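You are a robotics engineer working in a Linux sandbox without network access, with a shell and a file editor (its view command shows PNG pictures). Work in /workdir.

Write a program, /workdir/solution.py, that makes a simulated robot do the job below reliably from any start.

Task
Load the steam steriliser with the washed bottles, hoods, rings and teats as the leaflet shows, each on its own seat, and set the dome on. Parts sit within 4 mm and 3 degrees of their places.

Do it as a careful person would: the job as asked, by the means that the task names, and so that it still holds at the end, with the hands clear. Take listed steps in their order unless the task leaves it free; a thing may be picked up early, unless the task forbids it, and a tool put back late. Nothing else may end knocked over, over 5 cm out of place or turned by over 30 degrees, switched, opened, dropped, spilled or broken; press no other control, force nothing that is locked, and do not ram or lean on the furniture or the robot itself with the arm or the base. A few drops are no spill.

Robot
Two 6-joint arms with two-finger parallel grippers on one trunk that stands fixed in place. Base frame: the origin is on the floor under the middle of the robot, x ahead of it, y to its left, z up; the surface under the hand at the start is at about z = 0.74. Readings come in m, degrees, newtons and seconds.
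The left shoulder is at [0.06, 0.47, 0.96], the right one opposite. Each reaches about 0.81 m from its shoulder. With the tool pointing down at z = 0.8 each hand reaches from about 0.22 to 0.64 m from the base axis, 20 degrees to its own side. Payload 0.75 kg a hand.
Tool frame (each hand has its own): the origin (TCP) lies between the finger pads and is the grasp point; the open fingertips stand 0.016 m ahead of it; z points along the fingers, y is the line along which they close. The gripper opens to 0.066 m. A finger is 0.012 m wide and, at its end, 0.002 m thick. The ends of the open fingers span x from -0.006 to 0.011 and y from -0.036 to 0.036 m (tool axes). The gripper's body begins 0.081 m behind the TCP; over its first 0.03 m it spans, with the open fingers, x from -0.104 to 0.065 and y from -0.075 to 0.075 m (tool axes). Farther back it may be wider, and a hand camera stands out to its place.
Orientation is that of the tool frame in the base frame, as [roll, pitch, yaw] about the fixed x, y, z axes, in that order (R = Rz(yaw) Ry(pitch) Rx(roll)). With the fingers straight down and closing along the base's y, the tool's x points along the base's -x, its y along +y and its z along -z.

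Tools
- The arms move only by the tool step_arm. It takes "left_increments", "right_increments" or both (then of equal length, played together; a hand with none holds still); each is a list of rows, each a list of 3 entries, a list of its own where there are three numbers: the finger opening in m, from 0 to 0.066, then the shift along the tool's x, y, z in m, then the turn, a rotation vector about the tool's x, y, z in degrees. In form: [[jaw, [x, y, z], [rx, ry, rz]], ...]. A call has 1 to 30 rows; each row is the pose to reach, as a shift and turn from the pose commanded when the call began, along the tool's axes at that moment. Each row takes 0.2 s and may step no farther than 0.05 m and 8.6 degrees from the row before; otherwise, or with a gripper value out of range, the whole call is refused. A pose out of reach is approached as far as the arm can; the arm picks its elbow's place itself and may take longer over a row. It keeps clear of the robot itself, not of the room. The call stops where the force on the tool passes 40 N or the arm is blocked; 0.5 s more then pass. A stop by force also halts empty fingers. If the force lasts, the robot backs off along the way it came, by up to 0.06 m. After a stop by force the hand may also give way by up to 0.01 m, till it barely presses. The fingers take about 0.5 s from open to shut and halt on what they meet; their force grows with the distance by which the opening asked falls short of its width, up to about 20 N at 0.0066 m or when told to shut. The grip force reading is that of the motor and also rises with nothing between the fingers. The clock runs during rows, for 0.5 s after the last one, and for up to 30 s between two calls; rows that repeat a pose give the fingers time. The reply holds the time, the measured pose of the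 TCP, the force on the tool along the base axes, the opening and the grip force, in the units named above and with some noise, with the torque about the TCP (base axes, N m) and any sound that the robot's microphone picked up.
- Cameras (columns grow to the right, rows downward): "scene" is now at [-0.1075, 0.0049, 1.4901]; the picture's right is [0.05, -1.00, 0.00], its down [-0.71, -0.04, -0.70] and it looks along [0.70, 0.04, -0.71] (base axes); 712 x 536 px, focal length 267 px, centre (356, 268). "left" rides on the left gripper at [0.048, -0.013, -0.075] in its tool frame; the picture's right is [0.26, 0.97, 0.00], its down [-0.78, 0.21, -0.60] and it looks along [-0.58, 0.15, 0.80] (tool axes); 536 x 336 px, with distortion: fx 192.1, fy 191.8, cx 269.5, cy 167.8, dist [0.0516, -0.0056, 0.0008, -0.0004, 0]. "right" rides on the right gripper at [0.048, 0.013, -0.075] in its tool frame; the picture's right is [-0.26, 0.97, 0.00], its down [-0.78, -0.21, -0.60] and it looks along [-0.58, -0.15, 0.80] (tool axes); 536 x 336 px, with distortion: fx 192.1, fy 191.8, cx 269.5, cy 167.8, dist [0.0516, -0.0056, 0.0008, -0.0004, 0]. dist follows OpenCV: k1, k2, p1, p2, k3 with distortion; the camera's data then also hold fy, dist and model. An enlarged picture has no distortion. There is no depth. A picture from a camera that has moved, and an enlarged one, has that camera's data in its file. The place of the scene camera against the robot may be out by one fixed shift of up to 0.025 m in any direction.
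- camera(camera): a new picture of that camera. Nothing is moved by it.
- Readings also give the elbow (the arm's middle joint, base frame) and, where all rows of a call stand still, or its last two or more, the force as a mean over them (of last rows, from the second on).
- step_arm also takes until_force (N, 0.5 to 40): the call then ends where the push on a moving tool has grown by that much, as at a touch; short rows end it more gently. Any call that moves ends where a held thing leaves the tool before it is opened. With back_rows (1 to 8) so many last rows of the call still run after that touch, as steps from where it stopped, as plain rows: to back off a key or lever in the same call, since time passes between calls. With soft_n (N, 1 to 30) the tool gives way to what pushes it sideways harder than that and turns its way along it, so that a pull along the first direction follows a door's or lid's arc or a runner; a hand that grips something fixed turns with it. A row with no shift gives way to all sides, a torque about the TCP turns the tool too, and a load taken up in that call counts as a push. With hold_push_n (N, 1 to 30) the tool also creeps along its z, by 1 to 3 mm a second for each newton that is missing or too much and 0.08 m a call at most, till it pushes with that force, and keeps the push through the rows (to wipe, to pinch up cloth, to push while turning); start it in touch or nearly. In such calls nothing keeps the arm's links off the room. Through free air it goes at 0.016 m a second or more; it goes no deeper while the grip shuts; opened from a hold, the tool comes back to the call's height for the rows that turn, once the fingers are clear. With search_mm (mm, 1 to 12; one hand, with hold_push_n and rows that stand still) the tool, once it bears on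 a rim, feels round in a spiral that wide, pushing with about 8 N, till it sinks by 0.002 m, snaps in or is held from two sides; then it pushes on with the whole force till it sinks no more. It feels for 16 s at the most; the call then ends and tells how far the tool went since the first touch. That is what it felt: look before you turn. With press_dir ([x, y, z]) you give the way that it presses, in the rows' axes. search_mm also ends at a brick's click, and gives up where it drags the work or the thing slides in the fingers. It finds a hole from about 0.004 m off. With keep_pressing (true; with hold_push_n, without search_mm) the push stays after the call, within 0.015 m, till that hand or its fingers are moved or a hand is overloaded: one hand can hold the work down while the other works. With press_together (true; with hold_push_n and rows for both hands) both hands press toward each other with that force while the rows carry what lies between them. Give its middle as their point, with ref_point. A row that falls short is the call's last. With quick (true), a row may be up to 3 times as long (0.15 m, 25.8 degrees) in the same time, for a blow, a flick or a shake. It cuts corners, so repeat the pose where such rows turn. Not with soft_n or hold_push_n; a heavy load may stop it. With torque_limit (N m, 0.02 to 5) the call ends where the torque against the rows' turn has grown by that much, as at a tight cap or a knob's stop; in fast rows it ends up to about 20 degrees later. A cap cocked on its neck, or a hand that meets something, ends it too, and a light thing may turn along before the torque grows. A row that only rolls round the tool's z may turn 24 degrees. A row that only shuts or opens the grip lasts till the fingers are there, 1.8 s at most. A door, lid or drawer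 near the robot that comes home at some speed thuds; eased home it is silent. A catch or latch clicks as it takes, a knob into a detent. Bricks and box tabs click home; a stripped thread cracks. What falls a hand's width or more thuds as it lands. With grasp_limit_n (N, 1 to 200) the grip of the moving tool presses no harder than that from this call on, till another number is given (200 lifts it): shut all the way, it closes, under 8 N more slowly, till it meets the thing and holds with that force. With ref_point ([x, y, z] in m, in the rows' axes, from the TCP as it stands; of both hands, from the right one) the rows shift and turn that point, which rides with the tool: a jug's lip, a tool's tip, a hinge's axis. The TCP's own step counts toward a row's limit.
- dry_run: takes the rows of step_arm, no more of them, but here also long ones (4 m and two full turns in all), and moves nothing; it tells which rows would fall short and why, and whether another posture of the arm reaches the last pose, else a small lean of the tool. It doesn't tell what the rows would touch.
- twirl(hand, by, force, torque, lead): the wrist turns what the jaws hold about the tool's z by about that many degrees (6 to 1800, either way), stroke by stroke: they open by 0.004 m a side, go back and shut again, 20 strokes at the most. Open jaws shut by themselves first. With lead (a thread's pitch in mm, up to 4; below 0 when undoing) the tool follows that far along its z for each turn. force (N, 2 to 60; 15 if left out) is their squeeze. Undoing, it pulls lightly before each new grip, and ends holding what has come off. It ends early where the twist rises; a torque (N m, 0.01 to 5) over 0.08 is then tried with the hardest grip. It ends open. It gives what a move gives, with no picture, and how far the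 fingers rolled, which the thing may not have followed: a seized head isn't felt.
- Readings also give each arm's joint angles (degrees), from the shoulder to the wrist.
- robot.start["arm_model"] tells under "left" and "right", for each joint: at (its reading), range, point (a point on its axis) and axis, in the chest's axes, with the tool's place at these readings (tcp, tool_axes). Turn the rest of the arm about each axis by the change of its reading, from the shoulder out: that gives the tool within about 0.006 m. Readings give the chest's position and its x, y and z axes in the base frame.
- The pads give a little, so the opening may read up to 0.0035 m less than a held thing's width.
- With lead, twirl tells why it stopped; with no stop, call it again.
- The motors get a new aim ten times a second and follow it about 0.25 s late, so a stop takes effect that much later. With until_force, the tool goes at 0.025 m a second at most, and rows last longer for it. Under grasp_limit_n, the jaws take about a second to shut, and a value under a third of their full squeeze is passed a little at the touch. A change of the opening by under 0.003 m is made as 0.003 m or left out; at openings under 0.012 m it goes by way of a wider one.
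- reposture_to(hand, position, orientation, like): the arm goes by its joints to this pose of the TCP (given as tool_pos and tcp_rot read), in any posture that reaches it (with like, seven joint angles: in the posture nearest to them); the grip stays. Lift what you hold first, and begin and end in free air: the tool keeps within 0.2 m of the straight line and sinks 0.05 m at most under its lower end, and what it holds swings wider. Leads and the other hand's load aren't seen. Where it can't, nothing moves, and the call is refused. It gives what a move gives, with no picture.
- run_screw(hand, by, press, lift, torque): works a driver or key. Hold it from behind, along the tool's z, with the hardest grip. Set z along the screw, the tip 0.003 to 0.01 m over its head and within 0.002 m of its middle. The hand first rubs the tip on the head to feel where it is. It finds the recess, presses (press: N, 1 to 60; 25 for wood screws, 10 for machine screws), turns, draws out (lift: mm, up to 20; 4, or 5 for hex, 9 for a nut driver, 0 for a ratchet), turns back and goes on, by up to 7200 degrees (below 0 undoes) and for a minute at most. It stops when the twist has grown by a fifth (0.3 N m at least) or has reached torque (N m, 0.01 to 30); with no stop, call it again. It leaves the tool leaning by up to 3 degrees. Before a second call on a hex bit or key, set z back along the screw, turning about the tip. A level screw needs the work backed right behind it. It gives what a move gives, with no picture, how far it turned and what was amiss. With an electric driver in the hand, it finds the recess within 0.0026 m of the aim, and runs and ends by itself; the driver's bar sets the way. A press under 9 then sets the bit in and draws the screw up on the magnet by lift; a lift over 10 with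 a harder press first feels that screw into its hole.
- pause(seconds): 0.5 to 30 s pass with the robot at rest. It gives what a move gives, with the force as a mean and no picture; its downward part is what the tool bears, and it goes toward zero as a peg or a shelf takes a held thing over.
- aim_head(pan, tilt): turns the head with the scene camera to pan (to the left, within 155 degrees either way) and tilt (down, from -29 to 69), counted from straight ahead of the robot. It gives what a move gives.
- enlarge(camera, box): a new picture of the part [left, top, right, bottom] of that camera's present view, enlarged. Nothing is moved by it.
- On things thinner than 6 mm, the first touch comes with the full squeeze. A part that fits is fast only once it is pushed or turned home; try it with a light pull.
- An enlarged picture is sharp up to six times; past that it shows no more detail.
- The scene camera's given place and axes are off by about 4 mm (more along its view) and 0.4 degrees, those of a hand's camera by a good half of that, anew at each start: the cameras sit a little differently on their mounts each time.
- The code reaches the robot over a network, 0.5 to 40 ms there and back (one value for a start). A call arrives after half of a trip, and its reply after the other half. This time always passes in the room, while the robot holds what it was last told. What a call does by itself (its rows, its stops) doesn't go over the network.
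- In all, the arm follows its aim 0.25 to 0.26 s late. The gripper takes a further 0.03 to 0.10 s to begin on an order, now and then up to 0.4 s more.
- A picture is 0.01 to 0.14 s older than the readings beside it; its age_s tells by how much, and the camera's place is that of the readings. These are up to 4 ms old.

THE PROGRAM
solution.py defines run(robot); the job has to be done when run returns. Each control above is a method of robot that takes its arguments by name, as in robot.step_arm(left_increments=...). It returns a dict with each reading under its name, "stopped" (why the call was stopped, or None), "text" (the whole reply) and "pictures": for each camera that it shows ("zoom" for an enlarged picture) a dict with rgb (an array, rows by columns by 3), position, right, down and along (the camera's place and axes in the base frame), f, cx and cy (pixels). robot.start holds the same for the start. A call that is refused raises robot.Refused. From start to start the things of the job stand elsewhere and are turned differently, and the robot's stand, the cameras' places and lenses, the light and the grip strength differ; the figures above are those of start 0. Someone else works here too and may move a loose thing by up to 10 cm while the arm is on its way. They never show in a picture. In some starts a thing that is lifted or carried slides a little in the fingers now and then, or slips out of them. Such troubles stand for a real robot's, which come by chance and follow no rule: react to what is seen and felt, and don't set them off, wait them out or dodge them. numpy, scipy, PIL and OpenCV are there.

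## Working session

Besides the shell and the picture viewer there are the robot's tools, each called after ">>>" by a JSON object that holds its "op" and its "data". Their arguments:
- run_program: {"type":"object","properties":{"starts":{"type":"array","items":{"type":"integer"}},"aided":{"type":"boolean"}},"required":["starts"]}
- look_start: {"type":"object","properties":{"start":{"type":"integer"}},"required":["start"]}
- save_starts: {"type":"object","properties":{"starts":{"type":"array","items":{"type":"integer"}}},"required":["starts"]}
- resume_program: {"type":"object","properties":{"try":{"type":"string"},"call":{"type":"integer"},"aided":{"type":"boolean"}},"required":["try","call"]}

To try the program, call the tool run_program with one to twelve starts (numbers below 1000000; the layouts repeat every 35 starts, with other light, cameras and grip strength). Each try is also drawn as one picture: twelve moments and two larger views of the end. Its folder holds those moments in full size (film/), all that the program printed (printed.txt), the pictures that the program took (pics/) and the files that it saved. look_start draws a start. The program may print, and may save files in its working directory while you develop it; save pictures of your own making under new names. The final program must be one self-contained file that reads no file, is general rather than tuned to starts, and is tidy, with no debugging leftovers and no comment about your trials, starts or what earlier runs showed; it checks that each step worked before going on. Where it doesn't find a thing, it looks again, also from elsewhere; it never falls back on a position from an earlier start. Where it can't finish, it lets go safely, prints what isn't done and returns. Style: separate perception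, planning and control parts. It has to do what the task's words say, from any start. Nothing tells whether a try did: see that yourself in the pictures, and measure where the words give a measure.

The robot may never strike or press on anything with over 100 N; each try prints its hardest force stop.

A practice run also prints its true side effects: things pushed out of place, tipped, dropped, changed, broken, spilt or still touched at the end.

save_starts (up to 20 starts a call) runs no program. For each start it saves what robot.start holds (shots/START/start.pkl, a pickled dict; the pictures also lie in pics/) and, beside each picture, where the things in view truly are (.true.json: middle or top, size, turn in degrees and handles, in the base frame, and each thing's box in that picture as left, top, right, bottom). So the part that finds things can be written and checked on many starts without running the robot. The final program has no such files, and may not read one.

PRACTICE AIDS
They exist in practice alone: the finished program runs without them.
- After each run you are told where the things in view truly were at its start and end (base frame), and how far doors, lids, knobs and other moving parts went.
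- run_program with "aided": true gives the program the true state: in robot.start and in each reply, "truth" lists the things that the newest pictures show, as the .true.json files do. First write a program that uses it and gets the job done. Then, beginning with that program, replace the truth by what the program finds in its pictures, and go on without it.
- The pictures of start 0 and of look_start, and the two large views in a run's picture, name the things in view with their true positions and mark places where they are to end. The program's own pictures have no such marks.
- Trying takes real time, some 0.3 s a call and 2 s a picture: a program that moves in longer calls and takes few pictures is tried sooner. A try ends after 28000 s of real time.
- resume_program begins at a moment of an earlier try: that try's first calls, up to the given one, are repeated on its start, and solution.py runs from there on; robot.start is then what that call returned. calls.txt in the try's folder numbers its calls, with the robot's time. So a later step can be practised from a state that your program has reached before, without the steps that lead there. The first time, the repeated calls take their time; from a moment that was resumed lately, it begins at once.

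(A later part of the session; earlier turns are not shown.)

```bash
cd /workdir && cat src/00_head.py src/25_things.py src/40_seeing.py
```

```text
"""Load the steam steriliser as its leaflet shows: hoods, bottles, upper rack, rings, teats, dome.

Perception fits the edges of known shapes to the pictures; planning chooses grips and routes by
reach and clearance; control makes up for the joints' friction and for the error of their readings.
Poses are 4 x 4 matrices, lengths are in m (shapes in mm) and angles in degrees.
"""
import contextlib
import functools
import itertools
import math
from collections import Counter, namedtuple

import cv2
import numpy as np
from scipy.linalg import block_diag
from scipy.spatial.transform import Rotation


# =====================================================================================
# The things of the job (mm, from each thing's foot)
# =====================================================================================

TABLE = 0.74
TRAY_FLOOR, TRAY_HALF = 4.0, 157.0
FLOOR = 60.2                    # the steriliser's floor
FLANGE = FLOOR + 98.0           # the ledge on its post
PADS = [polar(71.43, angle)[:2] for angle in range(0, 360, 90)]
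PEGS = [polar(71.43, angle)[:2] for angle in range(45, 360, 90)]
DISCS = [polar(63, angle)[:2] for angle in range(0, 360, 90)]
COLLARS = [polar(65, angle)[:2] for angle in range(45, 360, 90)]

# shape: all edges; mark: the round ones, to search by; bulk: cylinders (x, y, z0, z1, r) to keep clear of;
# radius: of its footprint; period: the turn after which it looks the same (0 if round).
Kind = namedtuple("Kind", "name shape mark bulk radius period count handling")
# width, height: where the fingers take it; squeeze: N; lift: how far it must rise to be free of its seat;
# stages: (height over the seat, sideways tolerance) at which it is lined up on the way down; soft: it gives in a grip;
# depth: how much deeper than usual it goes between the fingers.
Handling = namedtuple("Handling", "width height squeeze lift stages soft depth", defaults=[False, 0])


def make_kind(name, shape, bulk, handling=None, mark=None, period=0, count=4):
    bulk = np.array(bulk, float) * MM
    return Kind(name, shape, mark or shape, bulk, bulk[:, 4].max(), period, count, handling)


def tray_kind():
    floor = [(0, 0, 0, TRAY_FLOOR, 1.3 * TRAY_HALF)]
    lip = [(*(rot([0, 0, turn]) @ [TRAY_HALF, along, 0])[:2], 0, 11, 5)
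           for turn in range(0, 360, 90) for along in range(-152, 153, 8)]
    pegs = [(112, y, 0, 34, 6) for y in range(-111, 112, 74)]
    return make_kind("tray", Shape([Block([(158.4, 0), (159.6, 11)], SLATE, 6)]), floor + lip + pegs, period=90, count=1)


def steriliser_kind():
    pad = [(0, 0), (20.38, 0), (20.38, 5.1), (17.3, 8.1), (0, 8.1)]
    peg = [(0, 0), (13.44, 0), (13.44, 7.2), (4.85, 20.5), (3.9, 50), (0, 50)]
    post = [(0, 0), (8.8, 0), (8.8, 85.7), (19.83, 96), (19.83, 98), (0, 98)]
    turned = [([(r, FLOOR + z) for r, z in profile], centre)
              for profile, centres in ((pad, PADS), (peg, PEGS), (post, [(0, 0)])) for centre in centres]
    rim = [Circle(111.97, FLOOR + 8, BRIGHT, spacing=6), Circle(107.07, FLOOR + 8, BRIGHT, (-1, 0), spacing=6)]
    features = [*rim, Block([(6, FLANGE), (6, FLOOR + 120), (3, FLOOR + 125)], GREEN, 1.5),
                *(Circle(20.5 + 10.61 * i, FLOOR, LINE, spacing=6) for i in range(8)),
                *(Lathe(profile, GREEN, centre) for profile, centre in turned)]
    opaque = [*solid([(107.07, FLOOR), (107.07, FLOOR + 8)], hollow=True), *solid([(6, FLANGE), (6, 180)]),
              *solid([(110, 0), (110, FLOOR - 1)]), *(row for profile, centre in turned for row in solid(profile, centre))]
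    bulk = [(0, 0, 0, FLOOR + 8, 116), (0, 0, FLOOR, 185, 8.8), (0, 0, FLOOR, FLANGE, 20),
            *((*centre, FLOOR, FLOOR + 50, 5) for centre in PEGS), *((*centre, FLOOR, FLOOR + 15, 12) for centre in PEGS)]
    mark = Shape([Circle(107.07, FLOOR + 8, WHITE, (-1, 0)), rim[0], Lathe(turned[-1][0], GREEN)])
    return make_kind("steriliser", Shape(features, opaque), bulk, mark=mark, period=90, count=1)


def rack_kind():
    plate = [(0, 0), (90, 0), (90, 4), (0, 4)]
    disc = [(0, 4), (17.9, 4), (17.9, 9), (15.1, 12), (0, 12)]
    collar = [(13, 4), (15.93, 4), (15.93, 9.6), (12, 9.6), (12, 4), (13, 4)]
    features = [Lathe(plate, GREEN, spacing=5), Block([(11.9, 4), (11.9, 45)], DARK), Block([(6.7, 45), (6.7, 45.01)], DARK),
                *(Lathe(disc, WHITE, centre) for centre in DISCS), *(Lathe(collar, WHITE, centre) for centre in COLLARS)]
    opaque = [*solid(plate), *solid([(12, 4), (12, 44)]), *(row for centre in DISCS for row in solid(disc, centre))]
    bulk = [(0, 0, 0, 4, 90), (0, 0, 4, 45, 14), *((*centre, 4, 12, 18) for centre in DISCS),
            *((*centre, 4, 9.7, 16) for centre in COLLARS)]
    return make_kind("rack", Shape(features, opaque), bulk, Handling(23.8, 32, 200, 29, [(34, 1.2), (12, 1.0), (2, 2.0)]),
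                     Shape(features[:1]), period=90, count=1)


def dome_kind():
    band = [(104, 0), (105.8, 0), (105.8, 14), (102.8, 14), (102.8, 0), (104, 0)]
    knob = [(0, 160), (13.65, 160), (16.7, 184), (15, 187), (0, 187)]
    shape = Shape([Lathe(band, GREEN, spacing=6), Lathe(knob, GREEN, spacing=2)], solid(knob))
    stages = [(160, 3.0), (110, 2.0), (96, 1.2), (52, 1.5), (12, 1.5), (2, 2.5)]
    bulk = [(0, 0, 0, 160, 106), (0, 0, 160, 187, 16.9)]
    return make_kind("dome", shape, bulk, Handling(32, 175, 200, 152, stages, depth=5), count=1)


def hood_kind():
    features = [Circle(24.7, 0, PURPLE, (1, -1), face=(1, 0)), Circle(24.7, 8.8, PURPLE, (-1, 1), face=(1, 0)),
                Circle(24.7, 8.8, LILAC, (1, 1), spacing=6, face=(-1, 0.01)),
                Circle(22.1, 8.8, LILAC, (-1, 0), spacing=6, face=(-1, 0.01))]
    shape = Shape(features, clear=solid([(24.7, 0), (23.5, 30), (14, 47)]))
    return make_kind("hood", shape, [(0, 0, 0, 36, 25), (0, 0, 36, 47, 20)], Handling(49, 22, 10, 9, [(11, 1.5), (1.5, 2.3)]),
                     Shape(features[:2]))


def bottle_kind():
    features = [Circle(radius, height, PURPLE, (0, way), face=(1, 0))
                for radius, height, way in ((25.7, 21.9, -1), (26.55, 32.5, 1), (26.55, 82.9, -1), (26.55, 87.7, 1))]
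    shape = Shape(features, clear=solid([(17.5, 0), (17.5, 14), (26.5, 27), (26.5, 92)]))
    return make_kind("bottle", shape, [(0, 0, 0, 20, 19), (0, 0, 20, 92, 26.5)],
                     Handling(53, 76, 12, 54, [(58, 3.0), (16, 1.5), (2, 2.0)]))


def ring_kind():
    profile = [(0, 0), (23.25, 0), (23.25, 11), (21.3, 11), (21.3, 19.5), (20.45, 20.4), (0, 20.4)]
    shape = Shape([Lathe(profile, PURPLE), Circle(13.67, 20.4, BRIGHT, (-1, 0))], solid(profile))
    return make_kind("ring", shape, [(0, 0, 0, 20.4, 23.25)], Handling(46.5, 10, 12, 9, [(11, 1.5), (1.5, 2.3)]))


def teat_kind():
    profile = [(0, 3.65), (18.25, 3.65), (18.25, 6.3), (12.2, 6.3), (12.2, 18.4), (11.5, 20), (4.9, 27.5), (4.95, 34.3),
               (5.73, 37.7), (3.7, 41.3), (0, 42)]
    bulk = [(0, 0, 0, 6.3, 18.25), (0, 0, 6.3, 23, 12.2), (0, 0, 23, 42, 6)]
    return make_kind("teat", Shape([Lathe(profile, AMBER, spacing=2)], solid(profile)), bulk,
                     Handling(24.4, 16, 8, 5, [(6, 0.9), (1, 1.6)], soft=True))


TRAY, STERILISER, RACK, DOME = tray_kind(), steriliser_kind(), rack_kind(), dome_kind()
HOOD, BOTTLE, RING, TEAT = hood_kind(), bottle_kind(), ring_kind(), teat_kind()

# The leaflet's steps: what is placed, what carries its seats, where these lie, and the height of its foot.
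LEAFLET = [
    (HOOD, STERILISER, PADS, FLOOR),
    (BOTTLE, STERILISER, PEGS, FLOOR),
    (RACK, STERILISER, [(0, 0)], FLANGE),
    (RING, RACK, DISCS, 4.0),
    (TEAT, RACK, COLLARS, 6.0),
    (DOME, STERILISER, [(0, 0)], FLOOR),
]
SEATED = np.array([3.2, 2.5, 3.0, 2.5])     # the most that a thing may miss its seat by, as `miss` tells it


class Thing(Frame):
    """A thing in the room; it rides on a hand while held and on its carrier once seated."""

    def __init__(self, kind, local, parent=None, shape=None):
        super().__init__(local, parent)
        self.kind, self.shape = kind, shape or kind.shape

    def sits_on(self, seat):
        off = inverse(seat) @ self.place
        turn = abs(wrap(bearing(off[:3, 0]), self.kind.period)) if self.kind.period else 0.0
        return bool(np.all([norm(off[:2, 3]) / MM, abs(off[2, 3]) / MM, tilt_of(off), turn] < SEATED))


class Room(list):
    """The things whose places are known."""

    def of_kind(self, kind):
        return [thing for thing in self if thing.kind is kind]

    def ground(self, position):
        """The point of the table, or of the tray's floor, under a position."""
        on_tray = any(np.abs(apply(inverse(tray.place), position)[:2]).max() < TRAY_HALF * MM for tray in self.of_kind(TRAY))
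        return np.array([*position[:2], TABLE + on_tray * TRAY_FLOOR * MM])

    def is_taken(self, position, radius):
        return any(norm(position[:2] - thing.position[:2]) < 0.8 * (radius + thing.kind.radius)
                   for thing in self if thing.kind is not TRAY)

    def seats(self, kind):
        """The poses in which things of this kind are to end, each with its carrier."""
        return [(carrier.place @ pose(np.array([*spot, height]) * MM), carrier)
                for placed, carrying, spots, height in LEAFLET if placed is kind
                for carrier in self.of_kind(carrying) for spot in spots]

    def is_seated(self, thing):
        return any(thing.sits_on(seat) for seat, _ in self.seats(thing.kind))

    def riders(self, carrier):
        return [thing for thing in self if thing.parent is carrier]

    def relabel(self, thing, place):
        """Describe a thing by another pose in which it looks the same; what rides on it stays where it is."""
        places = {rider: rider.place for rider in self.riders(thing)}
        thing.parent, thing.local = None, place
        for rider in places:
            rider.local = inverse(place) @ places[rider]

    def is_covered(self, thing):
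        """Whether the thing is seated under the rack or the dome."""
        steps = [kind for kind, *_ in LEAFLET]
        return self.is_seated(thing) and any(self.is_seated(cover) for kind in (RACK, DOME) for cover in self.of_kind(kind)
                                             if steps.index(kind) > steps.index(thing.kind))

    def loose(self, kind):
        return [thing for thing in self.of_kind(kind) if not self.is_seated(thing)]

    def free_seats(self, kind):
        return [(seat, carrier) for seat, carrier in self.seats(kind)
                if not any(thing.sits_on(seat) for thing in self.of_kind(kind))]

    def undone(self):
        """For each step of the leaflet that is not finished: the kind and how many of it are not seated."""
        counts = [(kind, kind.count - sum(map(self.is_seated, self.of_kind(kind)))) for kind, *_ in LEAFLET]
        return [(kind, count) for kind, count in counts if count]

    def settle(self, thing):
        """Let a thing that was seen on a seat, or upright on the ground, rest level there; on a seat it rides on its carrier."""
        thing.attach(None)
        yaw = bearing(thing.place[:3, 0])
        ground = upright([*thing.position[:2], TABLE] if thing.kind is TRAY else self.ground(thing.position), yaw)
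        for seat, carrier in [(ground, None), *self.seats(thing.kind)]:
            if thing.sits_on(seat):
                thing.local = upright([*thing.position[:2], seat[2, 3]], yaw)
                thing.attach(carrier)
# =====================================================================================
# Perception: what the cameras tell about the room and the hands
# =====================================================================================

WORKSPACE = (0.15, -0.52, 0.80, 0.72)       # x0, y0, x1, y1 of the table top that is searched
ENLARGEMENT = 4
GAZES = [(0, 50), (15, 42), (-15, 42)]      # pans and tilts of the head that are tried if the steriliser is not seen


def standing_doubt(thing, shift):
    """How a thing at rest may be off."""
    askew = tilt_of(thing.place) > 2
    return doubt(shift, 2 if askew else 0.8, 3 * askew, 0.7 * shift if thing.kind.period else 0)


def grip_doubt(thing, slide):
    """How a held thing may be off, in the tool's axes: it slides and turns most readily between the pads."""
    sideways, twist = (0.7 + 0.1 * slide) * MM, 0.8 + 0.4 * slide
    twists = about(PAD - thing.local[:3, 3], np.diag([slide * MM, sideways, slide * MM, twist, 1.5 * slide, twist]))
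    return block_diag(twists, 0.03) if thing.kind.handling.soft else twists


class Eyes:
    """Keeps the room, and the hands' calibrations, in step with the pictures."""

    def __init__(self, robot, arms, room):
        self.robot, self.arms, self.room = robot, arms, room
        self.overview = robot.start["pictures"]["scene"]
        self.scene_camera = Frame(camera_pose(self.overview))
        self.levelled = False
        self.gazes = itertools.cycle(GAZES)

    def turn_head(self):
        pan, tilt = next(self.gazes)
        self.robot.aim_head(pan=pan, tilt=tilt)
        self.overview = self.robot.camera(camera="scene")["pictures"]["scene"]
        self.scene_camera.local = camera_pose(self.overview)

    def scene_picture(self, points):
        """Enlarged scene pictures round the points, joined into one, with the arms left out."""
        whole = Picture(self.overview, self.scene_camera)
        pixels = np.clip(whole.project(apply(inverse(self.scene_camera.place), points)), 0, whole.size)
        tile = whole.size // ENLARGEMENT
        counts = np.clip(np.ceil(np.ptp(pixels, axis=0) / tile), 1, ENLARGEMENT).astype(int)
        corner = np.clip((pixels.min(0) + pixels.max(0) - counts * tile) / 2, 0, whole.size - counts * tile).astype(int)
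        tiles = [[self.robot.enlarge(camera="scene", box=[int(edge) for edge in (*start, *(start + tile))])["pictures"]["zoom"]
                  for start in (corner + tile * [column, row] for column in range(counts[0]))] for row in range(counts[1])]
        joined = np.vstack([np.hstack([data["rgb"] for data in row]) for row in tiles])
        picture = Picture({**tiles[0][0], "rgb": joined}, self.scene_camera)
        ball = 45 * MM * np.r_[np.eye(3), -np.eye(3)]
        for arm in self.arms:
            for prism in hand_prisms(arm.side, arm.opening):
                picture.cover(apply(arm.tool.place, prism.reshape(-1, 3)))
            joints = arm.chain.links(arm.joints)[[1, 2, 4], :3, 3]
            for one, other in zip(joints, joints[1:]):
                picture.cover(np.r_[one + ball, other + ball])
        return picture

    def close_up(self, thing):
        return self.scene_picture([apply(thing.place, thing.shape.middle)])

    def hand_picture(self, arm):
        data = self.robot.camera(camera=arm.side)["pictures"][arm.side]
        picture = Picture(data, arm.camera)
        if not arm.mount_known and arm.held is None:
            fingers = Thing(None, np.eye(4), arm.tool, fingertip_shape(arm.opening))
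            unknowns = np.kron(np.eye(2), arm.camera.local[:3, :3]) @ doubt(1.3, 2.6, 0.15, 0.15)
            fit = locate(arm.camera, unknowns, [picture], [fingers], [])
            if support(fit) > 0.7:
                arm.camera.local, arm.mount_known = fit.local, True
        for prism in finger_prisms(arm.opening):
            picture.cover(apply(arm.tool.place, prism.reshape(-1, 3)))
        return picture

    def orient(self, arm, picture, landmarks):
        """Find where the hand truly is from things whose places are known; tells whether that worked."""
        fit = locate(arm.tool, arm.calibration.doubt(arm.joints), [picture], landmarks, self.room)
        trusted = support(fit) > 0.45 and sum(fit.found.values()) >= 25 and norm(fit.change) < 7
        if trusted:
            arm.calibration.learn(arm.joints, fit)
            arm.set_reading(arm.reading)
        return trusted

    def look(self, arm, unsure=None):
        """Take a hand picture and orient the hand by all that stands still, but for one thing."""
        picture = self.hand_picture(arm)
        self.orient(arm, picture, [thing for thing in self.room if thing not in (unsure, arm.held)])
        return picture

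    def fit(self, thing, unknowns, *pictures):
        """Fit a thing, as one body with what is seen to ride on it."""
        riders = [rider for rider in self.room.riders(thing) if rider.kind.count > 1 and not self.room.is_covered(rider)]
        return locate(thing, unknowns, pictures, [thing, *riders], self.room)

    def refit(self, thing, picture, unknowns):
        """Correct a thing's place from a picture; tells whether it was seen."""
        fit = self.fit(thing, unknowns, picture)
        seen = support(fit) > 0.4 and norm(fit.change) < 5
        if seen:
            thing.local = fit.local
        return seen

    def see_in_hand(self, arm, picture):
        """Correct the place of a held thing: near where it was gripped, unless the picture clearly shows that it slid."""
        thing = arm.held
        thing.local = arm.grip
        firm, slid = (self.fit(thing, grip_doubt(thing, slide), picture) for slide in (0.7, 6))
        fit = slid if support(slid) > support(firm) + 0.15 or norm(firm.change) > 3.5 else firm
        seen = support(fit) > 0.4
        if seen:
            thing.local = fit.local
        if thing.kind is DOME:      # its rim hangs too far below the hand's own camera
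            seen = self.refit(thing, self.close_up(thing), about(PAD - thing.local[:3, 3], doubt(0.3, 0.3, 2, 2)))
        if fit is slid or thing.kind is DOME:
            arm.grip = thing.local
        return seen

    def see_at_rest(self, thing, *pictures):
        """The fit of a thing that rests on something: level, unless the pictures clearly show it askew."""
        yaw = 2 if thing.kind.period else 0
        wide = doubt(4, 4, 6, yaw) if thing.kind.handling else doubt(4, yaw=yaw)
        level, askew = (self.fit(thing, unknowns, *pictures) for unknowns in (doubt(1.5, 0.7, 0.5, yaw), wide))
        leaning = miss(askew.local, thing.local)[2] > 4 * askew.spread[3:5].max()
        return askew if support(askew) > support(level) + (0.05 if leaning else 0.17) else level

    def confirm(self, thing, picture):
        """Follow a shift of a thing; False where the picture has a free view of its place and does not show it."""
        fit = self.see_at_rest(thing, picture)
        if support(fit) > 0.6 and fit.expected[thing] >= 30:
            thing.local = fit.local
            self.room.settle(thing)
        return fit.expected[thing] < 20 or support(fit) > (0.25 if self.room.is_seated(thing) else 0.45)

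    def missing(self, kind):
        return kind.count - len(self.room.of_kind(kind))

    def take_in(self, kind, picture, places, unknowns, least=0.55):
        """Add a thing at that one of the places where it fits the picture best, if it fits well."""
        thing, fits = Thing(kind, None), []
        for thing.local in places:
            fits.append(self.fit(thing, unknowns, picture))
        best = max(fits, key=support)
        if support(best) > least:
            thing.local = best.local
            self.room.append(thing)
            self.room.settle(thing)

    def find(self, kind, picture):
        """Add the missing things of a kind that the picture shows upright, on free ground or on their seats."""
        unknowns = doubt(3, 0 if self.levelled else 12, 0, 5 if kind.period else 0)
        peaks = scan(picture, kind, WORKSPACE, TABLE + 2 * MM) if self.missing(kind) else []
        for _, place in peaks[:4 * self.missing(kind) + 8]:
            spot = self.room.ground(place[:3, 3])
            if self.missing(kind) and not self.room.is_taken(spot, kind.radius):
                yaws = range(-kind.period // 2, max(kind.period // 2, 1), 15)
                self.take_in(kind, picture, [upright(spot, yaw) for yaw in yaws], unknowns)
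        for seat, _ in self.room.free_seats(kind):
            if self.missing(kind):
                self.take_in(kind, picture, [seat], unknowns / 2)

    def find_tray(self, picture):
        peaks = [peak for yaw in range(-40, 41, 8) for peak in scan(picture, TRAY, WORKSPACE, TABLE, rot([0, 0, yaw]), 4)]
        if peaks:
            self.take_in(TRAY, picture, [max(peaks, key=lambda peak: peak[0])[1]], doubt(8, yaw=4), 0.35)

    def level_scene_camera(self, steriliser, picture):
        """Move the scene camera's frame so that the steriliser stands upright on the table."""
        self.refit(steriliser, picture, doubt(12, 12, 0.5, 2))
        standing = upright([*steriliser.position[:2], TABLE], bearing(steriliser.place[:3, 0]))
        self.scene_camera.local = standing @ inverse(steriliser.place) @ self.scene_camera.local
        steriliser.local, self.levelled = standing, True

    def survey(self):
        """Look over the whole table: forget the things that have gone, and find those that are missing."""
        x0, y0, x1, y1 = WORKSPACE
        picture = self.scene_picture([(x, y, z) for x in (x0, x1) for y in (y0, y1) for z in (TABLE, TABLE + 0.1)])
        for thing in list(self.room):
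            if not (self.room.is_covered(thing) or self.confirm(thing, picture)):
                self.room.remove(thing)
        self.find(STERILISER, picture)
        if not self.levelled:
            if not self.room:
                self.turn_head()
                raise Setback("the steriliser is not to be seen")
            self.level_scene_camera(self.room[0], picture)
        if self.missing(TRAY):
            self.find_tray(picture)
        for kind in (DOME, RACK, RING, TEAT, BOTTLE, HOOD):
            self.find(kind, picture)
        return picture
```

```bash
cd /workdir && cat src/50_planning.py src/60_control.py
```

```text
# =====================================================================================
# Planning: what goes where, in which grip, by which way
# =====================================================================================

# start and goal are poses of the thing, each turned so that the tool is at `pose @ grip`.
Move = namedtuple("Move", "cost arm thing grip start goal")
TILTS = (0, 10, 20, 30, 37, 44, 50, 56)
FINGER_PLAY = 6 * MM
TRAVEL_MARGIN = 9 * MM
# What must be kept clear of, as pillars (x, y, radius, top): the table, and the robot's own stand.
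SURROUNDINGS = [(0, 0, 9, TABLE), (-8.815, 0, 9, 0.835), (0.06, 0.47, 0.1, 0.99), (0.06, -0.47, 0.1, 0.99)]


def grip_of(kind, tilt):
    """The tool's pose in the frame of the thing that it holds."""
    axes = tool_axes(0, tilt)
    return pose(kind.handling.height * MM * UP - axes @ (PAD - kind.handling.depth * MM * UP), axes)


def open_width(kind):
    return min(WIDE_OPEN, kind.handling.width * MM + 2 * FINGER_PLAY)


def pillars_of(thing):
    x, y, z0, z1, radius = thing.kind.bulk.T
    foot, head = apply(thing.place, np.c_[x, y, z0]), apply(thing.place, np.c_[x, y, z1])
    top = np.maximum(foot[:, 2], head[:, 2]) + radius * norm(thing.place[:2, 2])
    return np.c_[(foot + head)[:, :2] / 2, radius + np.linalg.norm((head - foot)[:, :2], axis=1) / 2, top]


def bulk_points(kind):
    """Points over the ends of a thing's cylinders."""
    return np.concatenate([revolve(share * radius, z, 2 * np.pi * spread(2 * np.pi * share * radius, 10 * MM)) + [x, y, 0]
                           for x, y, *ends, radius in kind.bulk for z in ends
                           for share in np.linspace(0, 1, 2 + int(radius / 0.012))])


def offsets(points, pillars, within):
    """For the pillars and points that come within a distance: which points, how far beside, and how far above."""
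    low, high = points.min(0), points.max(0)
    outside = np.linalg.norm(pillars[:, :2] - np.clip(pillars[:, :2], low[:2], high[:2]), axis=1) - pillars[:, 2]
    x, y, radius, top = pillars[(outside < within) & (low[2] - pillars[:, 3] < within)].T[:, :, None]
    near = points[:, 2] < top.max(initial=0) + within
    return near, np.hypot(points[near, 0] - x, points[near, 1] - y) - radius, points[near, 2] - top


def clearances(points, padding, pillars, within=30 * MM):
    """The least distance of the padded points from each pillar that is near."""
    near, beside, above = offsets(points, pillars, within)
    gaps = np.where(np.minimum(beside, above) > 0, np.hypot(beside, above), np.maximum(beside, above))
    return np.r_[(gaps - padding[near]).min(1, initial=within), within]


def lift_needed(points, pillars, margin):
    """How far the points must rise to clear the pillars by a margin."""
    _, beside, above = offsets(points, pillars, margin)
    return (margin - above[beside < margin]).max(initial=0.0)


class Planner:
    """Chooses moves and routes for the room as it is known."""

    def __init__(self, arms, room):
        self.arms, self.room = arms, room

    def pillars(self, *without):
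        leaflet = [[thing.position[0] + 0.21 + 1, thing.position[1], 1, 1.02] for thing in self.room.of_kind(STERILISER)]
        return np.vstack([SURROUNDINGS, *leaflet, *(pillars_of(thing) for thing in self.room if thing not in without)])

    def next_seat(self, kind):
        """The free seat, with its carrier, that is farthest from the left arm, which has to reach over the nearer ones."""
        return max(self.room.free_seats(kind), key=lambda seat: norm(seat[0][:3, 3] - self.arms[0].chain.shoulder))

    def stances(self, arm, kind, place, grip, pillars):
        """The best few ways (cost, the place turned about the thing's axis) to hold a thing there in this grip."""
        hand = hand_points(arm.side, open_width(kind))
        padding = np.interp(hand[:, 2], [-80 * MM, 10 * MM], [4 * MM, 0])
        ahead = bearing(place[:3, 3] - arm.chain.shoulder)
        options = []
        for angle in range(0, 360, kind.period or 10):
            turned = place @ upright([0, 0, 0], angle)
            ends = [raised(turned @ grip, lift * MM) for lift in (0, kind.handling.lift + 10)]
            aside, tilt = abs(wrap(tool_yaw(ends[0]) - ahead)), 180 - tilt_of(ends[0])
            stretch = max(arm.chain.stretch(end) for end in ends)
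            if aside < 130 and tilt < 65 and stretch < 0.62:
                gaps = clearances(apply(ends[0], hand), padding, pillars)
                if gaps.min() > 0:
                    cost = (4 * np.exp(-gaps / (4 * MM)).sum() + 0.3 * (aside / 90) ** 2 + 0.2 * ((tilt - 15) / 30) ** 2
                            + math.exp((stretch - 0.595) / 0.015))
                    options.append((cost, turned, ends))
        reachable = (option[:2] for option in sorted(options, key=lambda option: option[0])
                     if all(arm.reaches(end, 9 * MM) for end in option[2]))
        return list(itertools.islice(reachable, 3))

    def turned_for_grip(self, arm, goal):
        """The goal of the held thing, turned anew for the way in which it now sits in the hand; None if there is no way."""
        stances = self.stances(arm, arm.held.kind, goal, inverse(arm.held.local), self.pillars(arm.held))
        return next((turned for _, turned in stances if self.has_route(arm, arm.tool.place, turned, arm.held, inverse(arm.held.local))), None)

    def moves(self, arm, starts, goal):
        """The ways for an arm to bring one of several like things, {thing: its pose}, to the goal."""
        kind = next(iter(starts)).kind
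        for grip in (grip_of(kind, tilt) for tilt in TILTS):
            for thing, place in starts.items():
                gives = self.stances(arm, kind, goal, grip, self.pillars(thing))
                takes = self.stances(arm, kind, place, grip, self.pillars(thing)) if gives else []
                for (take_cost, start), (give_cost, end) in itertools.product(takes, gives):
                    turn = norm(difference(end, start)[3:]) / 90
                    yield Move(take_cost + give_cost + turn * (1.0 if kind.period else 0.1), arm, thing, grip, start, end)

    def has_route(self, arm, tool, goal, thing, grip):
        return self.route(arm, tool, goal @ grip, TRAVEL_MARGIN + 6 * MM, thing, grip, 3 * MM)[1]

    def direct_move(self, arms, starts, goal):
        """The best move for which there is a whole route, or None."""
        moves = sorted((move for arm in arms for move in self.moves(arm, starts, goal)), key=lambda move: move.cost)
        return next((move for move in moves[:60]
                     if self.has_route(move.arm, move.start @ move.grip, move.goal, move.thing, move.grip)), None)

    def free_spots(self, thing):
        """Poses on the bare table to the right of the steriliser at which a thing has room."""
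        base, radius = self.room.of_kind(STERILISER)[0].position, thing.kind.radius
        others = self.pillars(thing)[1:]
        spots = [base + [x, y, 0] for x in np.arange(-0.115, 0.12, 0.015) for y in np.arange(-0.38, -0.1, 0.015)]
        return [upright(spot, bearing(thing.place[:3, 0])) for spot in spots
                if np.min(np.linalg.norm(others[:, :2] - spot[:2], axis=1) - others[:, 2]) > radius + 15 * MM]

    def next_move(self, things, goal):
        """The move that seats one of the things, or else one that hands it on to the other arm by way of the table."""
        move = self.direct_move(self.arms, {thing: thing.place for thing in things}, goal)
        if move:
            return move
        for thing, (giver, taker) in itertools.product(things, itertools.permutations(self.arms)):
            for spot in sorted(self.free_spots(thing), key=lambda spot: norm(spot[:3, 3] - taker.chain.shoulder))[:12:3]:
                move = self.direct_move([giver], {thing: thing.place}, spot)
                if move and self.direct_move([taker], {thing: spot}, goal):
                    return move
        return None

    def viewpoint(self, move):
        """A pose of the tool, short of the thing, from which its camera sees it well."""
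        short = move.start @ pose([-50 * MM, 0, 40 * MM])
        steep = short @ grip_of(move.thing.kind, min(20, 180 - tilt_of(move.grip)))
        return steep if move.arm.reaches(raised(steep, 40 * MM), 3 * MM) else short @ move.grip

    @staticmethod
    def lookouts(arm, kind):
        """Poses from which a hand's camera looks over its side of the table, well above any thing of this kind."""
        side, height = np.sign(arm.chain.shoulder[1]), TABLE + max(kind.bulk[:, 3].max(), 0.09) + 0.05
        spots = [np.array([x, y * side, height]) for x, y in ((0.25, 0.45), (0.42, 0.45), (0.42, 0.25), (0.25, 0.25), (0.3, 0.1))]
        return [pose(spot, tool_axes(bearing(spot - arm.chain.shoulder), 0)) for spot in spots]

    def route(self, arm, start, end, margin, load=None, grip=None, slack=0.0):
        """Poses of the tool that lead up from the start and across to the lowest clear pose over the end.

        The list is cut where the arm's reach ends; the second result tells whether it is whole.
        """
        body = hand_points(arm.side, arm.jaw if load is None else open_width(load.kind))
        if load is not None:
            body = np.r_[body, apply(inverse(grip), bulk_points(load.kind))]
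        pillars = self.pillars(load, *self.room.riders(load)) if load else self.pillars()
        middle = between(start, end, 0.5)
        aside = [wrap(tool_yaw(place) - bearing(place[:3, 3] - arm.chain.shoulder)) for place in (start, middle, end)]
        if abs(wrap(aside[1] - (aside[0] + aside[2]) / 2)) > 90:
            middle = twisted(middle, np.r_[0, 0, 0, 0, 0, 180])
        count = 1 + int(norm(difference(end, start) / [0.03, 0.03, 1, 16, 16, 16]))
        across = [between(one, other, share) for one, other in ((start, middle), (middle, end))
                  for share in np.arange(count) / count] + [end]
        least = np.array([place[2, 3] + lift_needed(apply(place, body), pillars, margin) for place in across])
        for i, place in enumerate(across):
            while least[i] < 1.2 and arm.chain.cramped(arm.joints_for(raised(place, least[i] - place[2, 3])), 6):
                least[i] += 10 * MM
        least = np.max([least, np.r_[least[1:], 0], np.r_[0, least[:-1]]], 0)
        heights = np.minimum(np.maximum.accumulate(least), np.maximum.accumulate(least[::-1])[::-1])
        path = [raised(place, height - place[2, 3]) for place, height in zip(across, heights)]
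        path = path[:1] + list(itertools.takewhile(lambda place: arm.reaches(place, slack), path[1:]))
        return path, len(path) == len(across)
# =====================================================================================
# Control
# =====================================================================================

class Setback(Exception):
    """A step did not go as planned; the job goes on after a new look at the room."""


FAST, SLOW = (22 * MM, 6.0), (10 * MM, 3.0)      # the longest shift and turn of a row


def eased(length):
    """How far along a way of so many full rows each row ends, with a gentle start and finish."""
    count = math.ceil(length + min(2 * length, 3))
    speeds = np.minimum(np.minimum(np.arange(1, count + 1), np.arange(count, 0, -1)), 4)
    return length * np.cumsum(speeds) / speeds.sum()


class Arm:
    """One arm. `tool` is the best estimate of where its hand truly is, and all goals are true poses."""

    STILL = 0.04        # a joint with less than this to go keeps its command

    def __init__(self, robot, side):
        self.robot, self.side = robot, side
        self.chain = Chain(side, robot.start)
        self.calibration, self.friction = Calibration(self.chain), Friction()
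        self.tool = Frame(np.eye(4))
        self.held = self.grip = self.taken_from = None      # `grip`: the held thing's pose in the hand since it last slid
        self.read(robot.start)
        self.command, self.jaw = self.reading, WIDE_OPEN
        self.camera = Frame(inverse(self.reading) @ camera_pose(robot.start["pictures"][side]), self.tool)
        self.mount_known = False

    def read(self, reply):
        angles = np.radians(reply[self.side + "_tcp_rot"])
        self.opening = reply[self.side + "_opening"]
        if self.held and self.held.kind.handling.soft:
            self.held.squash = (self.opening / MM + 0.45) / self.held.kind.handling.width
        self.set_reading(pose(reply[self.side + "_tool_pos"], Rotation.from_euler("xyz", angles).as_matrix()))

    def set_reading(self, reading):
        self.reading, self.joints = reading, self.chain.joints(reading)
        self.tool.local = twisted(reading, self.calibration.error(self.joints))

    def reading_for(self, goal):
        """What the motors read when the hand truly has this pose."""
        reading = goal
        for _ in range(3):
            reading = twisted(goal, -self.calibration.error(self.chain.joints(reading)))
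        return reading

    def joints_for(self, goal):
        return self.chain.joints(self.reading_for(goal))

    def reaches(self, goal, slack=0.0):
        reading = self.reading_for(goal)
        joints = self.chain.joints(reading)
        return (0.147 + slack < self.chain.stretch(reading) < 0.602 - slack and not self.chain.cramped(joints, slack / MM)
                and np.all(np.abs(joints - self.chain.limits.mean(1)) < np.ptp(self.chain.limits, axis=1) / 2 - 4))

    def uncertainty(self, goal):
        """Standard deviation of where the hand would truly be at this goal."""
        return float(np.linalg.norm(self.calibration.doubt(self.chain.joints(goal))[:3], 2))

    def follow(self, path, pace=SLOW):
        """Go through the poses in straight lines, leading each joint by its friction."""
        path = [self.tool.place, *path]
        steps = [difference(end, start) for start, end in zip(path, path[1:])]
        rows = np.cumsum([0] + [max(norm(step[:3]) / pace[0], norm(step[3:]) / pace[1], 1e-6) for step in steps])
        first, anchor, aim, ways = self.joints, self.joints.copy(), self.chain.joints(self.command), np.zeros(6)
        commands = []
        for progress in np.interp(eased(rows[-1]), rows, np.arange(len(path))):
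            leg = min(int(progress), len(steps) - 1)
            joints = self.joints_for(twisted(path[leg], steps[leg] * (progress - leg)))
            moving = np.abs(joints - anchor) > self.STILL
            ways[moving], anchor[moving] = np.sign(joints - anchor)[moving], joints[moving]
            lag = self.friction.lag(self.chain.loads(self.chain.links(joints)), ways)
            aim = np.where(ways != 0, joints - lag, aim)
            commands.append(self.chain.links(aim)[-1])
        self.send(commands + commands[-1:])
        self.friction.learn(self.chain.loads(self.chain.links(self.joints)), ways, self.joints - aim, norm(self.joints - first))

    def send(self, commands, **options):
        poses = [self.command]
        for command in commands:
            step = difference(command, poses[-1])
            count = math.ceil(max(norm(step[:3]) / 0.049, norm(step[3:]) / 8.4, 1))
            poses += [between(poses[-1], command, (i + 1) / count) for i in range(count)]
        for chunk in np.array_split(np.array(poses[1:]), math.ceil((len(poses) - 1) / 30)):
            steps = inverse(self.command) @ chunk
            rows = [[self.jaw, step[:3, 3].tolist(), rot_vector(step[:3, :3]).tolist()] for step in steps]
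            try:
                reply = self.robot.step_arm(**{self.side + "_increments": rows}, **options)
            except self.robot.Refused as refusal:
                raise Setback(f"a move of the {self.side} arm was refused: {refusal}") from refusal
            self.read(reply)
            self.command = chunk[-1]
            if reply["stopped"]:
                self.command = self.reading
                raise Setback(f"the {self.side} arm was stopped: {reply['stopped']}")

    def bring(self, frame, goal, tolerances, tries=4):
        """Move a frame that rides on the hand to a goal, and correct until the motors read it there."""
        for _ in range(tries):
            self.follow([goal @ inverse(frame.place) @ self.tool.place])
            if np.all(miss(frame.place, goal) < tolerances):
                break

    def set_jaw(self, opening, **options):
        self.jaw = float(opening)
        self.send([self.command] * 3, **options)

    def feels(self, kind):
        """Whether the shut fingers stand as far apart as they would on such a thing."""
        return -9 < self.opening / MM - kind.handling.width < 5

    def grasp(self, thing):
        self.set_jaw(0, grasp_limit_n=thing.kind.handling.squeeze)
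        if not self.feels(thing.kind):
            self.set_jaw(open_width(thing.kind))
            raise Setback(f"the fingers missed the {thing.kind.name}")
        self.held, self.taken_from = thing, thing.place
        thing.attach(self.tool)
        off_centre = apply(thing.local, apply(inverse(thing.local), PAD) * UP)[1]
        self.grip = thing.local = pose([0, -off_centre, 0]) @ thing.local

    def release(self):
        thing, self.held = self.held, None
        thing.attach(None)
        thing.squash = 1.0
        self.set_jaw(open_width(thing.kind))
```

```bash
cd /workdir && cat dev/hooks.py dev/trace.py dev/build.py && python3 dev/build.py dev/hooks.py dev/trace.py && wc solution.py
```

```text
# ---- development hooks (not part of the final program)
import pickle, time
np.set_printoptions(precision=4, suppress=True, linewidth=170)
LOG = []
class Recorder:
    def __init__(s, robot):
        s._r = robot; s.start = robot.start; s.Refused = robot.Refused; s.n = 0; s.clock = 0; s.truth = robot.start.get('truth')
    def __getattr__(s, name):
        def call(**kw):
            r = getattr(s._r, name)(**kw); s.n += 1; s.clock = r.get('clock', s.clock); s.last = r
            if r.get('truth'): s.truth = r['truth']
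            LOG.append(('call', s.n, name, kw, {k: (v if k != 'pictures' else {c: {a: b for a, b in d.items() if a != 'rgb'} for c, d in v.items()}) for k, v in r.items()}))
            return r
        return call
def draw(picture, things, others, scale=1.5, gamma=0.7, cover=True):
    im = (255 * (np.clip(picture.rgb[:, :, ::-1], 0, 255) / 255.) ** gamma).astype('uint8')
    if cover:
        c, _ = cv2.findContours(picture.covered, cv2.RETR_LIST, cv2.CHAIN_APPROX_NONE); cv2.drawContours(im, c, -1, (0, 160, 0), 1)
    im = cv2.resize(im, None, fx=scale, fy=scale, interpolation=cv2.INTER_CUBIC)
    for t in things:
        o = Outline(picture, t, others)
        if not len(o): continue
        off, sure = o.match(2)
        for i, px in enumerate(o.pixels):
            c = (0, 0, 255) if sure[i] < 0.4 else (255, 0, 0) if abs(off[i]) < 1.2 else (0, 255, 255)
            cv2.circle(im, tuple((((px + 0.5) * scale - 0.5) * 8).astype(int).tolist()), 8, c, -1, cv2.LINE_AA, 3)
    return im
NAMES = {'steriliser': 'steriliser', 'rack': 'rack', 'hood': 'hood', 'bottle': 'bottle', 'ring': 'ring', 'teat': 'teat', 'dome': 'dome'}
def versus_truth(things, truth):
    if not truth: return
    S = [t for t in truth if 'steriliser' in t['name'] and 'dome' not in t['name']]
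    own = [t for t in things if t.kind is STERILISER]
    off = own[0].position[:2] - S[0]['centre'][:2] if S and own else np.zeros(2)
    print('world offset', (off * 1000).round(1))
    for t in things:
        c = [u for u in truth if t.kind.name in u['name']]
        if not c: print('  ', t.kind.name, t.position); continue
        u = min(c, key=lambda u: norm(t.position[:2] - off - u['centre'][:2]))
        print('  ', t.kind.name, t.position, 'err', ((t.position[:2] - off - u['centre'][:2]) * 1000).round(1), 'yaw', round(bearing(t.place[:3, 0]), 1), u['yaw'] + 90)
# ---- development tracing (not part of the final program)
import traceback
STATE = {'robot': None, 'count': 0, 'limit': 99, 'pics': True}
_print = print
def print(*a):
    with open('trace.txt', 'a') as f: _print(*a, file=f)
    if a and isinstance(a[0], str) and not a[0].startswith('['): _print(*a)
def tag(): return '[%d %.0fs]' % (STATE['robot'].n, STATE['robot'].clock)
def fm(v, k=1): return '(' + ' '.join('%.*f' % (k, x) for x in v) + ')'
def tw(d): return fm(np.r_[d[:3] * 1000, d[3:]])
_locate = locate
LAST = {}
def locate(frame, unknowns, pictures, shown, others):
    LAST['prev'] = LAST.get('fit'); LAST['fit'] = _locate(frame, unknowns, pictures, shown, others); LAST['U'] = unknowns
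    return LAST['fit']
def snapshot(eyes):
    return dict(things=[(t.kind.name, t.place.copy(), [a.side for a in eyes.arms if a.tool is t.parent]) for t in eyes.room],
                arms={a.side: (a.tool.place.copy(), a.camera.local.copy(), a.reading.copy(), a.opening) for a in eyes.arms}, scene=eyes.scene_camera.place.copy())
def patch(cls, name):
    def deco(f):
        old = getattr(cls, name); setattr(cls, name, lambda *a, **k: f(old, *a, **k))
    return deco
@patch(Eyes, 'orient')
def _(old, self, arm, picture, landmarks):
    before = arm.tool.place; ok = old(self, arm, picture, landmarks); f = LAST['fit']
    print(tag(), '  orient', arm.side[0], ok, 'sup %.2f n %d chi %.1f' % (support(f), sum(f.found.values()), norm(f.change)), tw(difference(f.local, before)), 'sd', tw(np.sqrt(np.diag(LAST['U'] @ f.covariance @ LAST['U'].T))))
    LOG.append(('state', STATE['robot'].n, 'orient', snapshot(self)))
    LAST['pic'] = picture
    return ok
@patch(Eyes, 'refit')
def _(old, self, thing, picture, unknowns, *a, **k):
    before = thing.place; ok = old(self, thing, picture, unknowns, *a, **k); f = LAST['fit']
    after = f.local if thing.parent is None else thing.parent.place @ f.local
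    print(tag(), '  refit', thing.kind.name, 'held' if any(a.held is thing for a in self.arms) else '', 'scene' if picture.camera is self.scene_camera else '', ok, 'sup %.2f n %d chi %.1f' % (support(f), sum(f.found.values()), norm(f.change)), tw(difference(after, before)), 'sd', fm(np.sqrt(np.diag(f.covariance)) * np.linalg.norm(unknowns * np.c_[[1e3, 1e3, 1e3, 1, 1, 1]], axis=0)))
    LOG.append(('state', STATE['robot'].n, 'refit', snapshot(self)))
    if STATE['pics']: cv2.imwrite('v%03d.jpg' % STATE['robot'].n, draw(picture, self.room, self.room, 1.5 if picture.size[0] < 600 else 1))
    return ok
@patch(Arm, 'bring')
def _(old, self, frame, goal, *a, **k):
    n = STATE['robot'].n; r = old(self, frame, goal, *a, **k)
    print(tag(), '  bring', STATE['robot'].n - n, 'calls, z %.1f' % (goal[2, 3] * 1000 - 740), 'left', tw(difference(goal, frame.place)), 'F', STATE['robot'].last[self.side + '_wrist_force'], 'jaw %.1f' % (self.opening * 1000))
    return r
@patch(Arm, 'set_jaw')
def _(old, self, opening, **k):
    r = old(self, opening, **k); l = STATE['robot'].last
    print(tag(), '  jaw', opening, k, '->', self.opening, l[self.side + '_finger_force'])
    return r
@patch(Job, 'travel')
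def _(old, self, arm, goal, *a, **k):
    u = arm.uncertainty(goal); r = old(self, arm, goal, *a, **k)
    print(tag(), '  travel', arm.side[0], r, 'sigma %.1f' % (u * 1000), 'left', tw(difference(goal, arm.tool.place)))
    return r
class Enough(BaseException): pass
@patch(Job, 'pick')
def _(old, self, move):
    if STATE['count'] >= STATE['limit']:
        for arm in self.arms: self.park(arm)
        raise Enough()
    STATE['count'] += 1; STATE['job'] = self; STATE['move'] = move
    print(tag(), 'PICK', move.thing.kind.name, move.arm.side, 'tilt %.0f yaws %.0f %.0f' % (180 - tilt_of(move.grip), bearing(move.start[:3, 0]), bearing(move.goal[:3, 0])), fm(move.start[:3, 3], 3), '->', fm(move.goal[:3, 3], 3))
    return old(self, move)
@patch(Job, 'lower')
def _(old, self, arm, goal):
    t = arm.held
    print(tag(), 'PUT', t.kind.name, '' if norm(difference(goal, STATE['move'].goal)[3:]) < 4 else 'REPLANNED', 'grip error', tw(difference(t.local, inverse(STATE['move'].grip))))
    STATE['goal'] = goal; r = old(self, arm, goal)
    if not r: print(tag(), 'LOWER FAILED')
    return r
@patch(Eyes, 'see_in_hand')
def _(old, self, arm, picture):
    t = arm.held; grip = arm.grip; fits = []
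    self.fit = lambda *a: fits.append(Eyes.fit(self, *a)) or fits[-1]
    r = old(self, arm, picture); del self.fit
    print(tag(), '  inhand', t.kind.name, r, 'SLID' if arm.grip is not grip and t.kind is not DOME else '', *('sup %.2f chi %.1f %s' % (support(f), norm(f.change), tw(difference(f.local, grip))) for f in fits[:2]), 'n', fits[0].expected[t], 'sq %.3f' % (t.squash + .03 * fits[0].change[6:].sum()))
    LOG.append(('state', STATE['robot'].n, 'refit', snapshot(self)))
    if t.kind is not DOME: cv2.imwrite('v%03d.jpg' % STATE['robot'].n, draw(picture, self.room, self.room))
    return r
@patch(Eyes, 'see_at_rest')
def _(old, self, thing, *pictures):
    r = old(self, thing, *pictures); a, b = LAST['prev'], LAST['fit']
    if STATE.get('survey'):
        LAST['gone'].append('%s%s %.2f/%.2f %.1f%s' % (thing.kind.name[:3], '*' if self.room.is_seated(thing) else '', support(a), support(b), miss(r.local, thing.local)[0], ' ASKEW %s' % fm(miss(r.local, thing.local)) if r is b else ''))
        return r
    print(tag(), 'REST', thing.kind.name, 'ASKEW' if r is b else '', 'level %.2f askew %.2f n %d' % (support(a), support(b), b.expected[thing]), fm(miss(a.local, STATE['goal'])), 'askew', fm(miss(b.local, STATE['goal'])), 'sd %.1f' % b.spread[3:5].max())
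    cv2.imwrite('v%03d.jpg' % STATE['robot'].n, draw(pictures[0], self.room, self.room))
    home = thing.local; thing.local = r.local; LOG.append(('state', STATE['robot'].n, 'rest', snapshot(self))); thing.local = home
    return r
@patch(Eyes, 'confirm')
def _(old, self, thing, picture):
    inside = STATE.get('survey'); STATE['survey'] = True; before = thing.place
    if not inside: LAST['gone'] = []
    r = old(self, thing, picture); STATE['survey'] = inside
    if not r: LAST['gone'].append('GONE')
    if not inside: print(tag(), '  carrier', *LAST['gone'], tw(difference(thing.place, before)))
    return r
@patch(Eyes, 'survey')
def _(old, self):
    LAST['gone'] = []; STATE['survey'] = True
    try: p = old(self)
    finally: STATE['survey'] = False
    print(tag(), 'SURVEY', len(self.room), '|'.join(LAST['gone']))
    LOG.append(('state', STATE['robot'].n, 'survey', snapshot(self)))
    cv2.imwrite('s%03d.jpg' % STATE['robot'].n, draw(p, self.room, self.room, 1))
    return p
_init = Setback.__init__
def _setback(self, *a):
    _init(self, *a); print(tag(), 'SETBACK', *a)
Setback.__init__ = _setback
_run = run
def run(robot):
    robot = STATE['robot'] = Recorder(robot); t = time.time()
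    try: _run(robot)
    except Enough: pass
    except BaseException: print(traceback.format_exc())
    finally:
        pickle.dump((LOG, robot.start), open('log.pkl', 'wb'))
        for e in LOG:
            if e[0] == 'call' and (e[4].get('stopped') or 'sound' in e[4].get('text', '')): print('NOTE', e[1], e[4].get('stopped'), [l for l in e[4]['text'].splitlines() if 'sound' in l])
        print('END', tag(), 'real %.0f' % (time.time() - t))
import glob,sys
parts=[open(f).read() for f in sorted(glob.glob('/workdir/src/*.py'))]
text=''.join(p.rstrip('\n')+'\n\n\n' for p in parts).rstrip('\n')+'\n'
for f in sys.argv[1:]: text+='\n\n'+open(f).read()
open('/workdir/solution.py','w').write(text)
print(len(text.splitlines()),'lines')
1777 lines
 1777 11062 91746 solution.py
```

>>> {"op": "run_program", "data": {"starts": [12]}}

```text
start 12: the program ran to its end; ended at 714 s after 556 calls; force stops 0; side effects: none; picture: runs/021_start12/film.png
truly, at the start (base frame, m): steam steriliser middle [0.376, 0.05, 0.832], turned -90.0 degrees; purple washed hood middle [0.42, 0.461, 0.767], turned -89.0 degrees; purple washed ring middle [0.346, 0.461, 0.754], turned -89.0 degrees; purple washed bottle middle [0.502, 0.388, 0.79], turned 91.0 degrees; amber teat middle [0.278, 0.46, 0.765], turned -89.0 degrees; purple washed hood middle [0.42, 0.387, 0.767], turned -89.0 degrees; purple washed ring middle [0.346, 0.387, 0.754], turned -89.0 degrees; amber teat middle [0.278, 0.386, 0.765], turned -89.0 degrees; purple washed bottle middle [0.502, 0.462, 0.79], turned 91.0 degrees; purple washed bottle middle [0.503, 0.314, 0.79], turned 91.0 degrees; purple washed hood middle [0.421, 0.313, 0.767], turned -89.0 degrees; purple washed ring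 middle [0.347, 0.313, 0.754], turned -89.0 degrees; upper rack middle [0.296, -0.185, 0.762], turned -90.0 degrees; amber teat middle [0.279, 0.312, 0.765], turned -89.0 degrees; purple washed bottle middle [0.504, 0.24, 0.79], turned 91.0 degrees; purple washed hood middle [0.422, 0.239, 0.767], turned -89.0 degrees
truly, at the end (base frame, m): steam steriliser middle [0.376, 0.05, 0.832], turned -90.0 degrees; purple washed hood middle [0.377, -0.022, 0.823], turned -10.0 degrees; purple washed ring middle [0.314, 0.052, 0.912], turned -171.0 degrees; purple washed bottle middle [0.324, -0.001, 0.846], turned 130.0 degrees; amber teat middle [0.33, 0.097, 0.925], turned 156.0 degrees; purple washed ring middle [0.373, -0.011, 0.912], turned -172.0 degrees; amber teat middle [0.423, 0.096, 0.925], turned -73.0 degrees; purple washed hood middle [0.306, 0.05, 0.823], turned -30.0 degrees; purple washed ring middle [0.438, 0.049, 0.912], turned -91.0 degrees; upper rack middle [0.375, 0.051, 0.921], turned -91.0 degrees; amber teat middle [0.328, 0.007, 0.925], turned -101.0 degrees; purple washed bottle middle [0.325, 0.102, 0.846], turned 91.0 degrees; purple washed hood middle [0.375, 0.12, 0.823], turned -120.0 degrees; steriliser dome middle [0.377, 0.05, 0.893], turned -66.0 degrees; purple washed ring middle [0.378, 0.113, 0.912], turned -32.0 degrees; amber teat middle [0.42, 0.004, 0.925], turned -111.0 degrees
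The steriliser is loaded and its dome is on.
END [556 714s] real 882
```

```bash
cd /workdir && ls runs | tail -3 && grep -E "PICK|SETBACK|SLID|REPLANNED|LOWER|NOTE|END" runs/021_start12/trace.txt | cut -c1-200
```

```text
020_start16
020_start17
021_start12
[8 10s] PICK hood left tilt 56 yaws -80 -0 (0.419 0.466 0.744) -> (0.374 -0.017 0.800)
[30 53s]   inhand hood True SLID sup 0.68 chi 1.3 (-0.4 0.1 -0.6 -0.1 0.9 0.2) sup 0.84 chi 0.6 (1.4 0.2 -1.8 -0.2 5.1 0.3) n 44 sq 1.000
[35 58s] PICK hood left tilt 10 yaws -40 -160 (0.419 0.392 0.744) -> (0.445 0.054 0.800)
[62 98s] PICK hood left tilt 37 yaws -60 -0 (0.420 0.318 0.744) -> (0.302 0.055 0.800)
[85 130s] PICK hood left tilt 44 yaws -60 -90 (0.420 0.244 0.744) -> (0.374 0.126 0.800)
[116 164s] PICK bottle left tilt 20 yaws -40 -30 (0.501 0.467 0.744) -> (0.424 0.004 0.800)
[145 203s] PICK bottle left tilt 20 yaws -50 -10 (0.502 0.392 0.744) -> (0.323 0.004 0.800)
[172 240s] PICK bottle left tilt 20 yaws -50 -90 (0.502 0.318 0.744) -> (0.424 0.105 0.800)
[195 270s] PICK bottle left tilt 20 yaws -40 -40 (0.502 0.244 0.744) -> (0.324 0.105 0.800)
[232 317s] PICK rack right tilt 30 yaws 90 90 (0.293 -0.180 0.740) -> (0.374 0.055 0.898)
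[277 367s] PICK ring left tilt 10 yaws 40 -40 (0.345 0.391 0.744) -> (0.373 -0.008 0.902)
[299 398s] PICK ring left tilt 20 yaws -120 -120 (0.345 0.317 0.744) -> (0.436 0.055 0.902)
[321 428s] PICK ring left tilt 0 yaws -50 -130 (0.345 0.465 0.744) -> (0.310 0.055 0.902)
[344 460s] PICK ring left tilt 20 yaws -90 -30 (0.346 0.243 0.744) -> (0.373 0.118 0.902)
[377 495s] PICK teat left tilt 20 yaws -100 -120 (0.278 0.243 0.744) -> (0.419 0.009 0.904)
[407 534s] PICK teat left tilt 0 yaws -30 -40 (0.277 0.317 0.744) -> (0.327 0.009 0.904)
[435 570s] PICK teat left tilt 0 yaws -60 -50 (0.287 0.420 0.744) -> (0.420 0.101 0.904)
[460 603s] PICK teat left tilt 0 yaws -10 -130 (0.277 0.465 0.744) -> (0.328 0.101 0.904)
[500 656s] PICK dome right tilt 50 yaws 40 60 (0.490 -0.324 0.740) -> (0.374 0.055 0.800)
END [556 714s] real 882
```

View /workdir/runs/021_start12/film.png

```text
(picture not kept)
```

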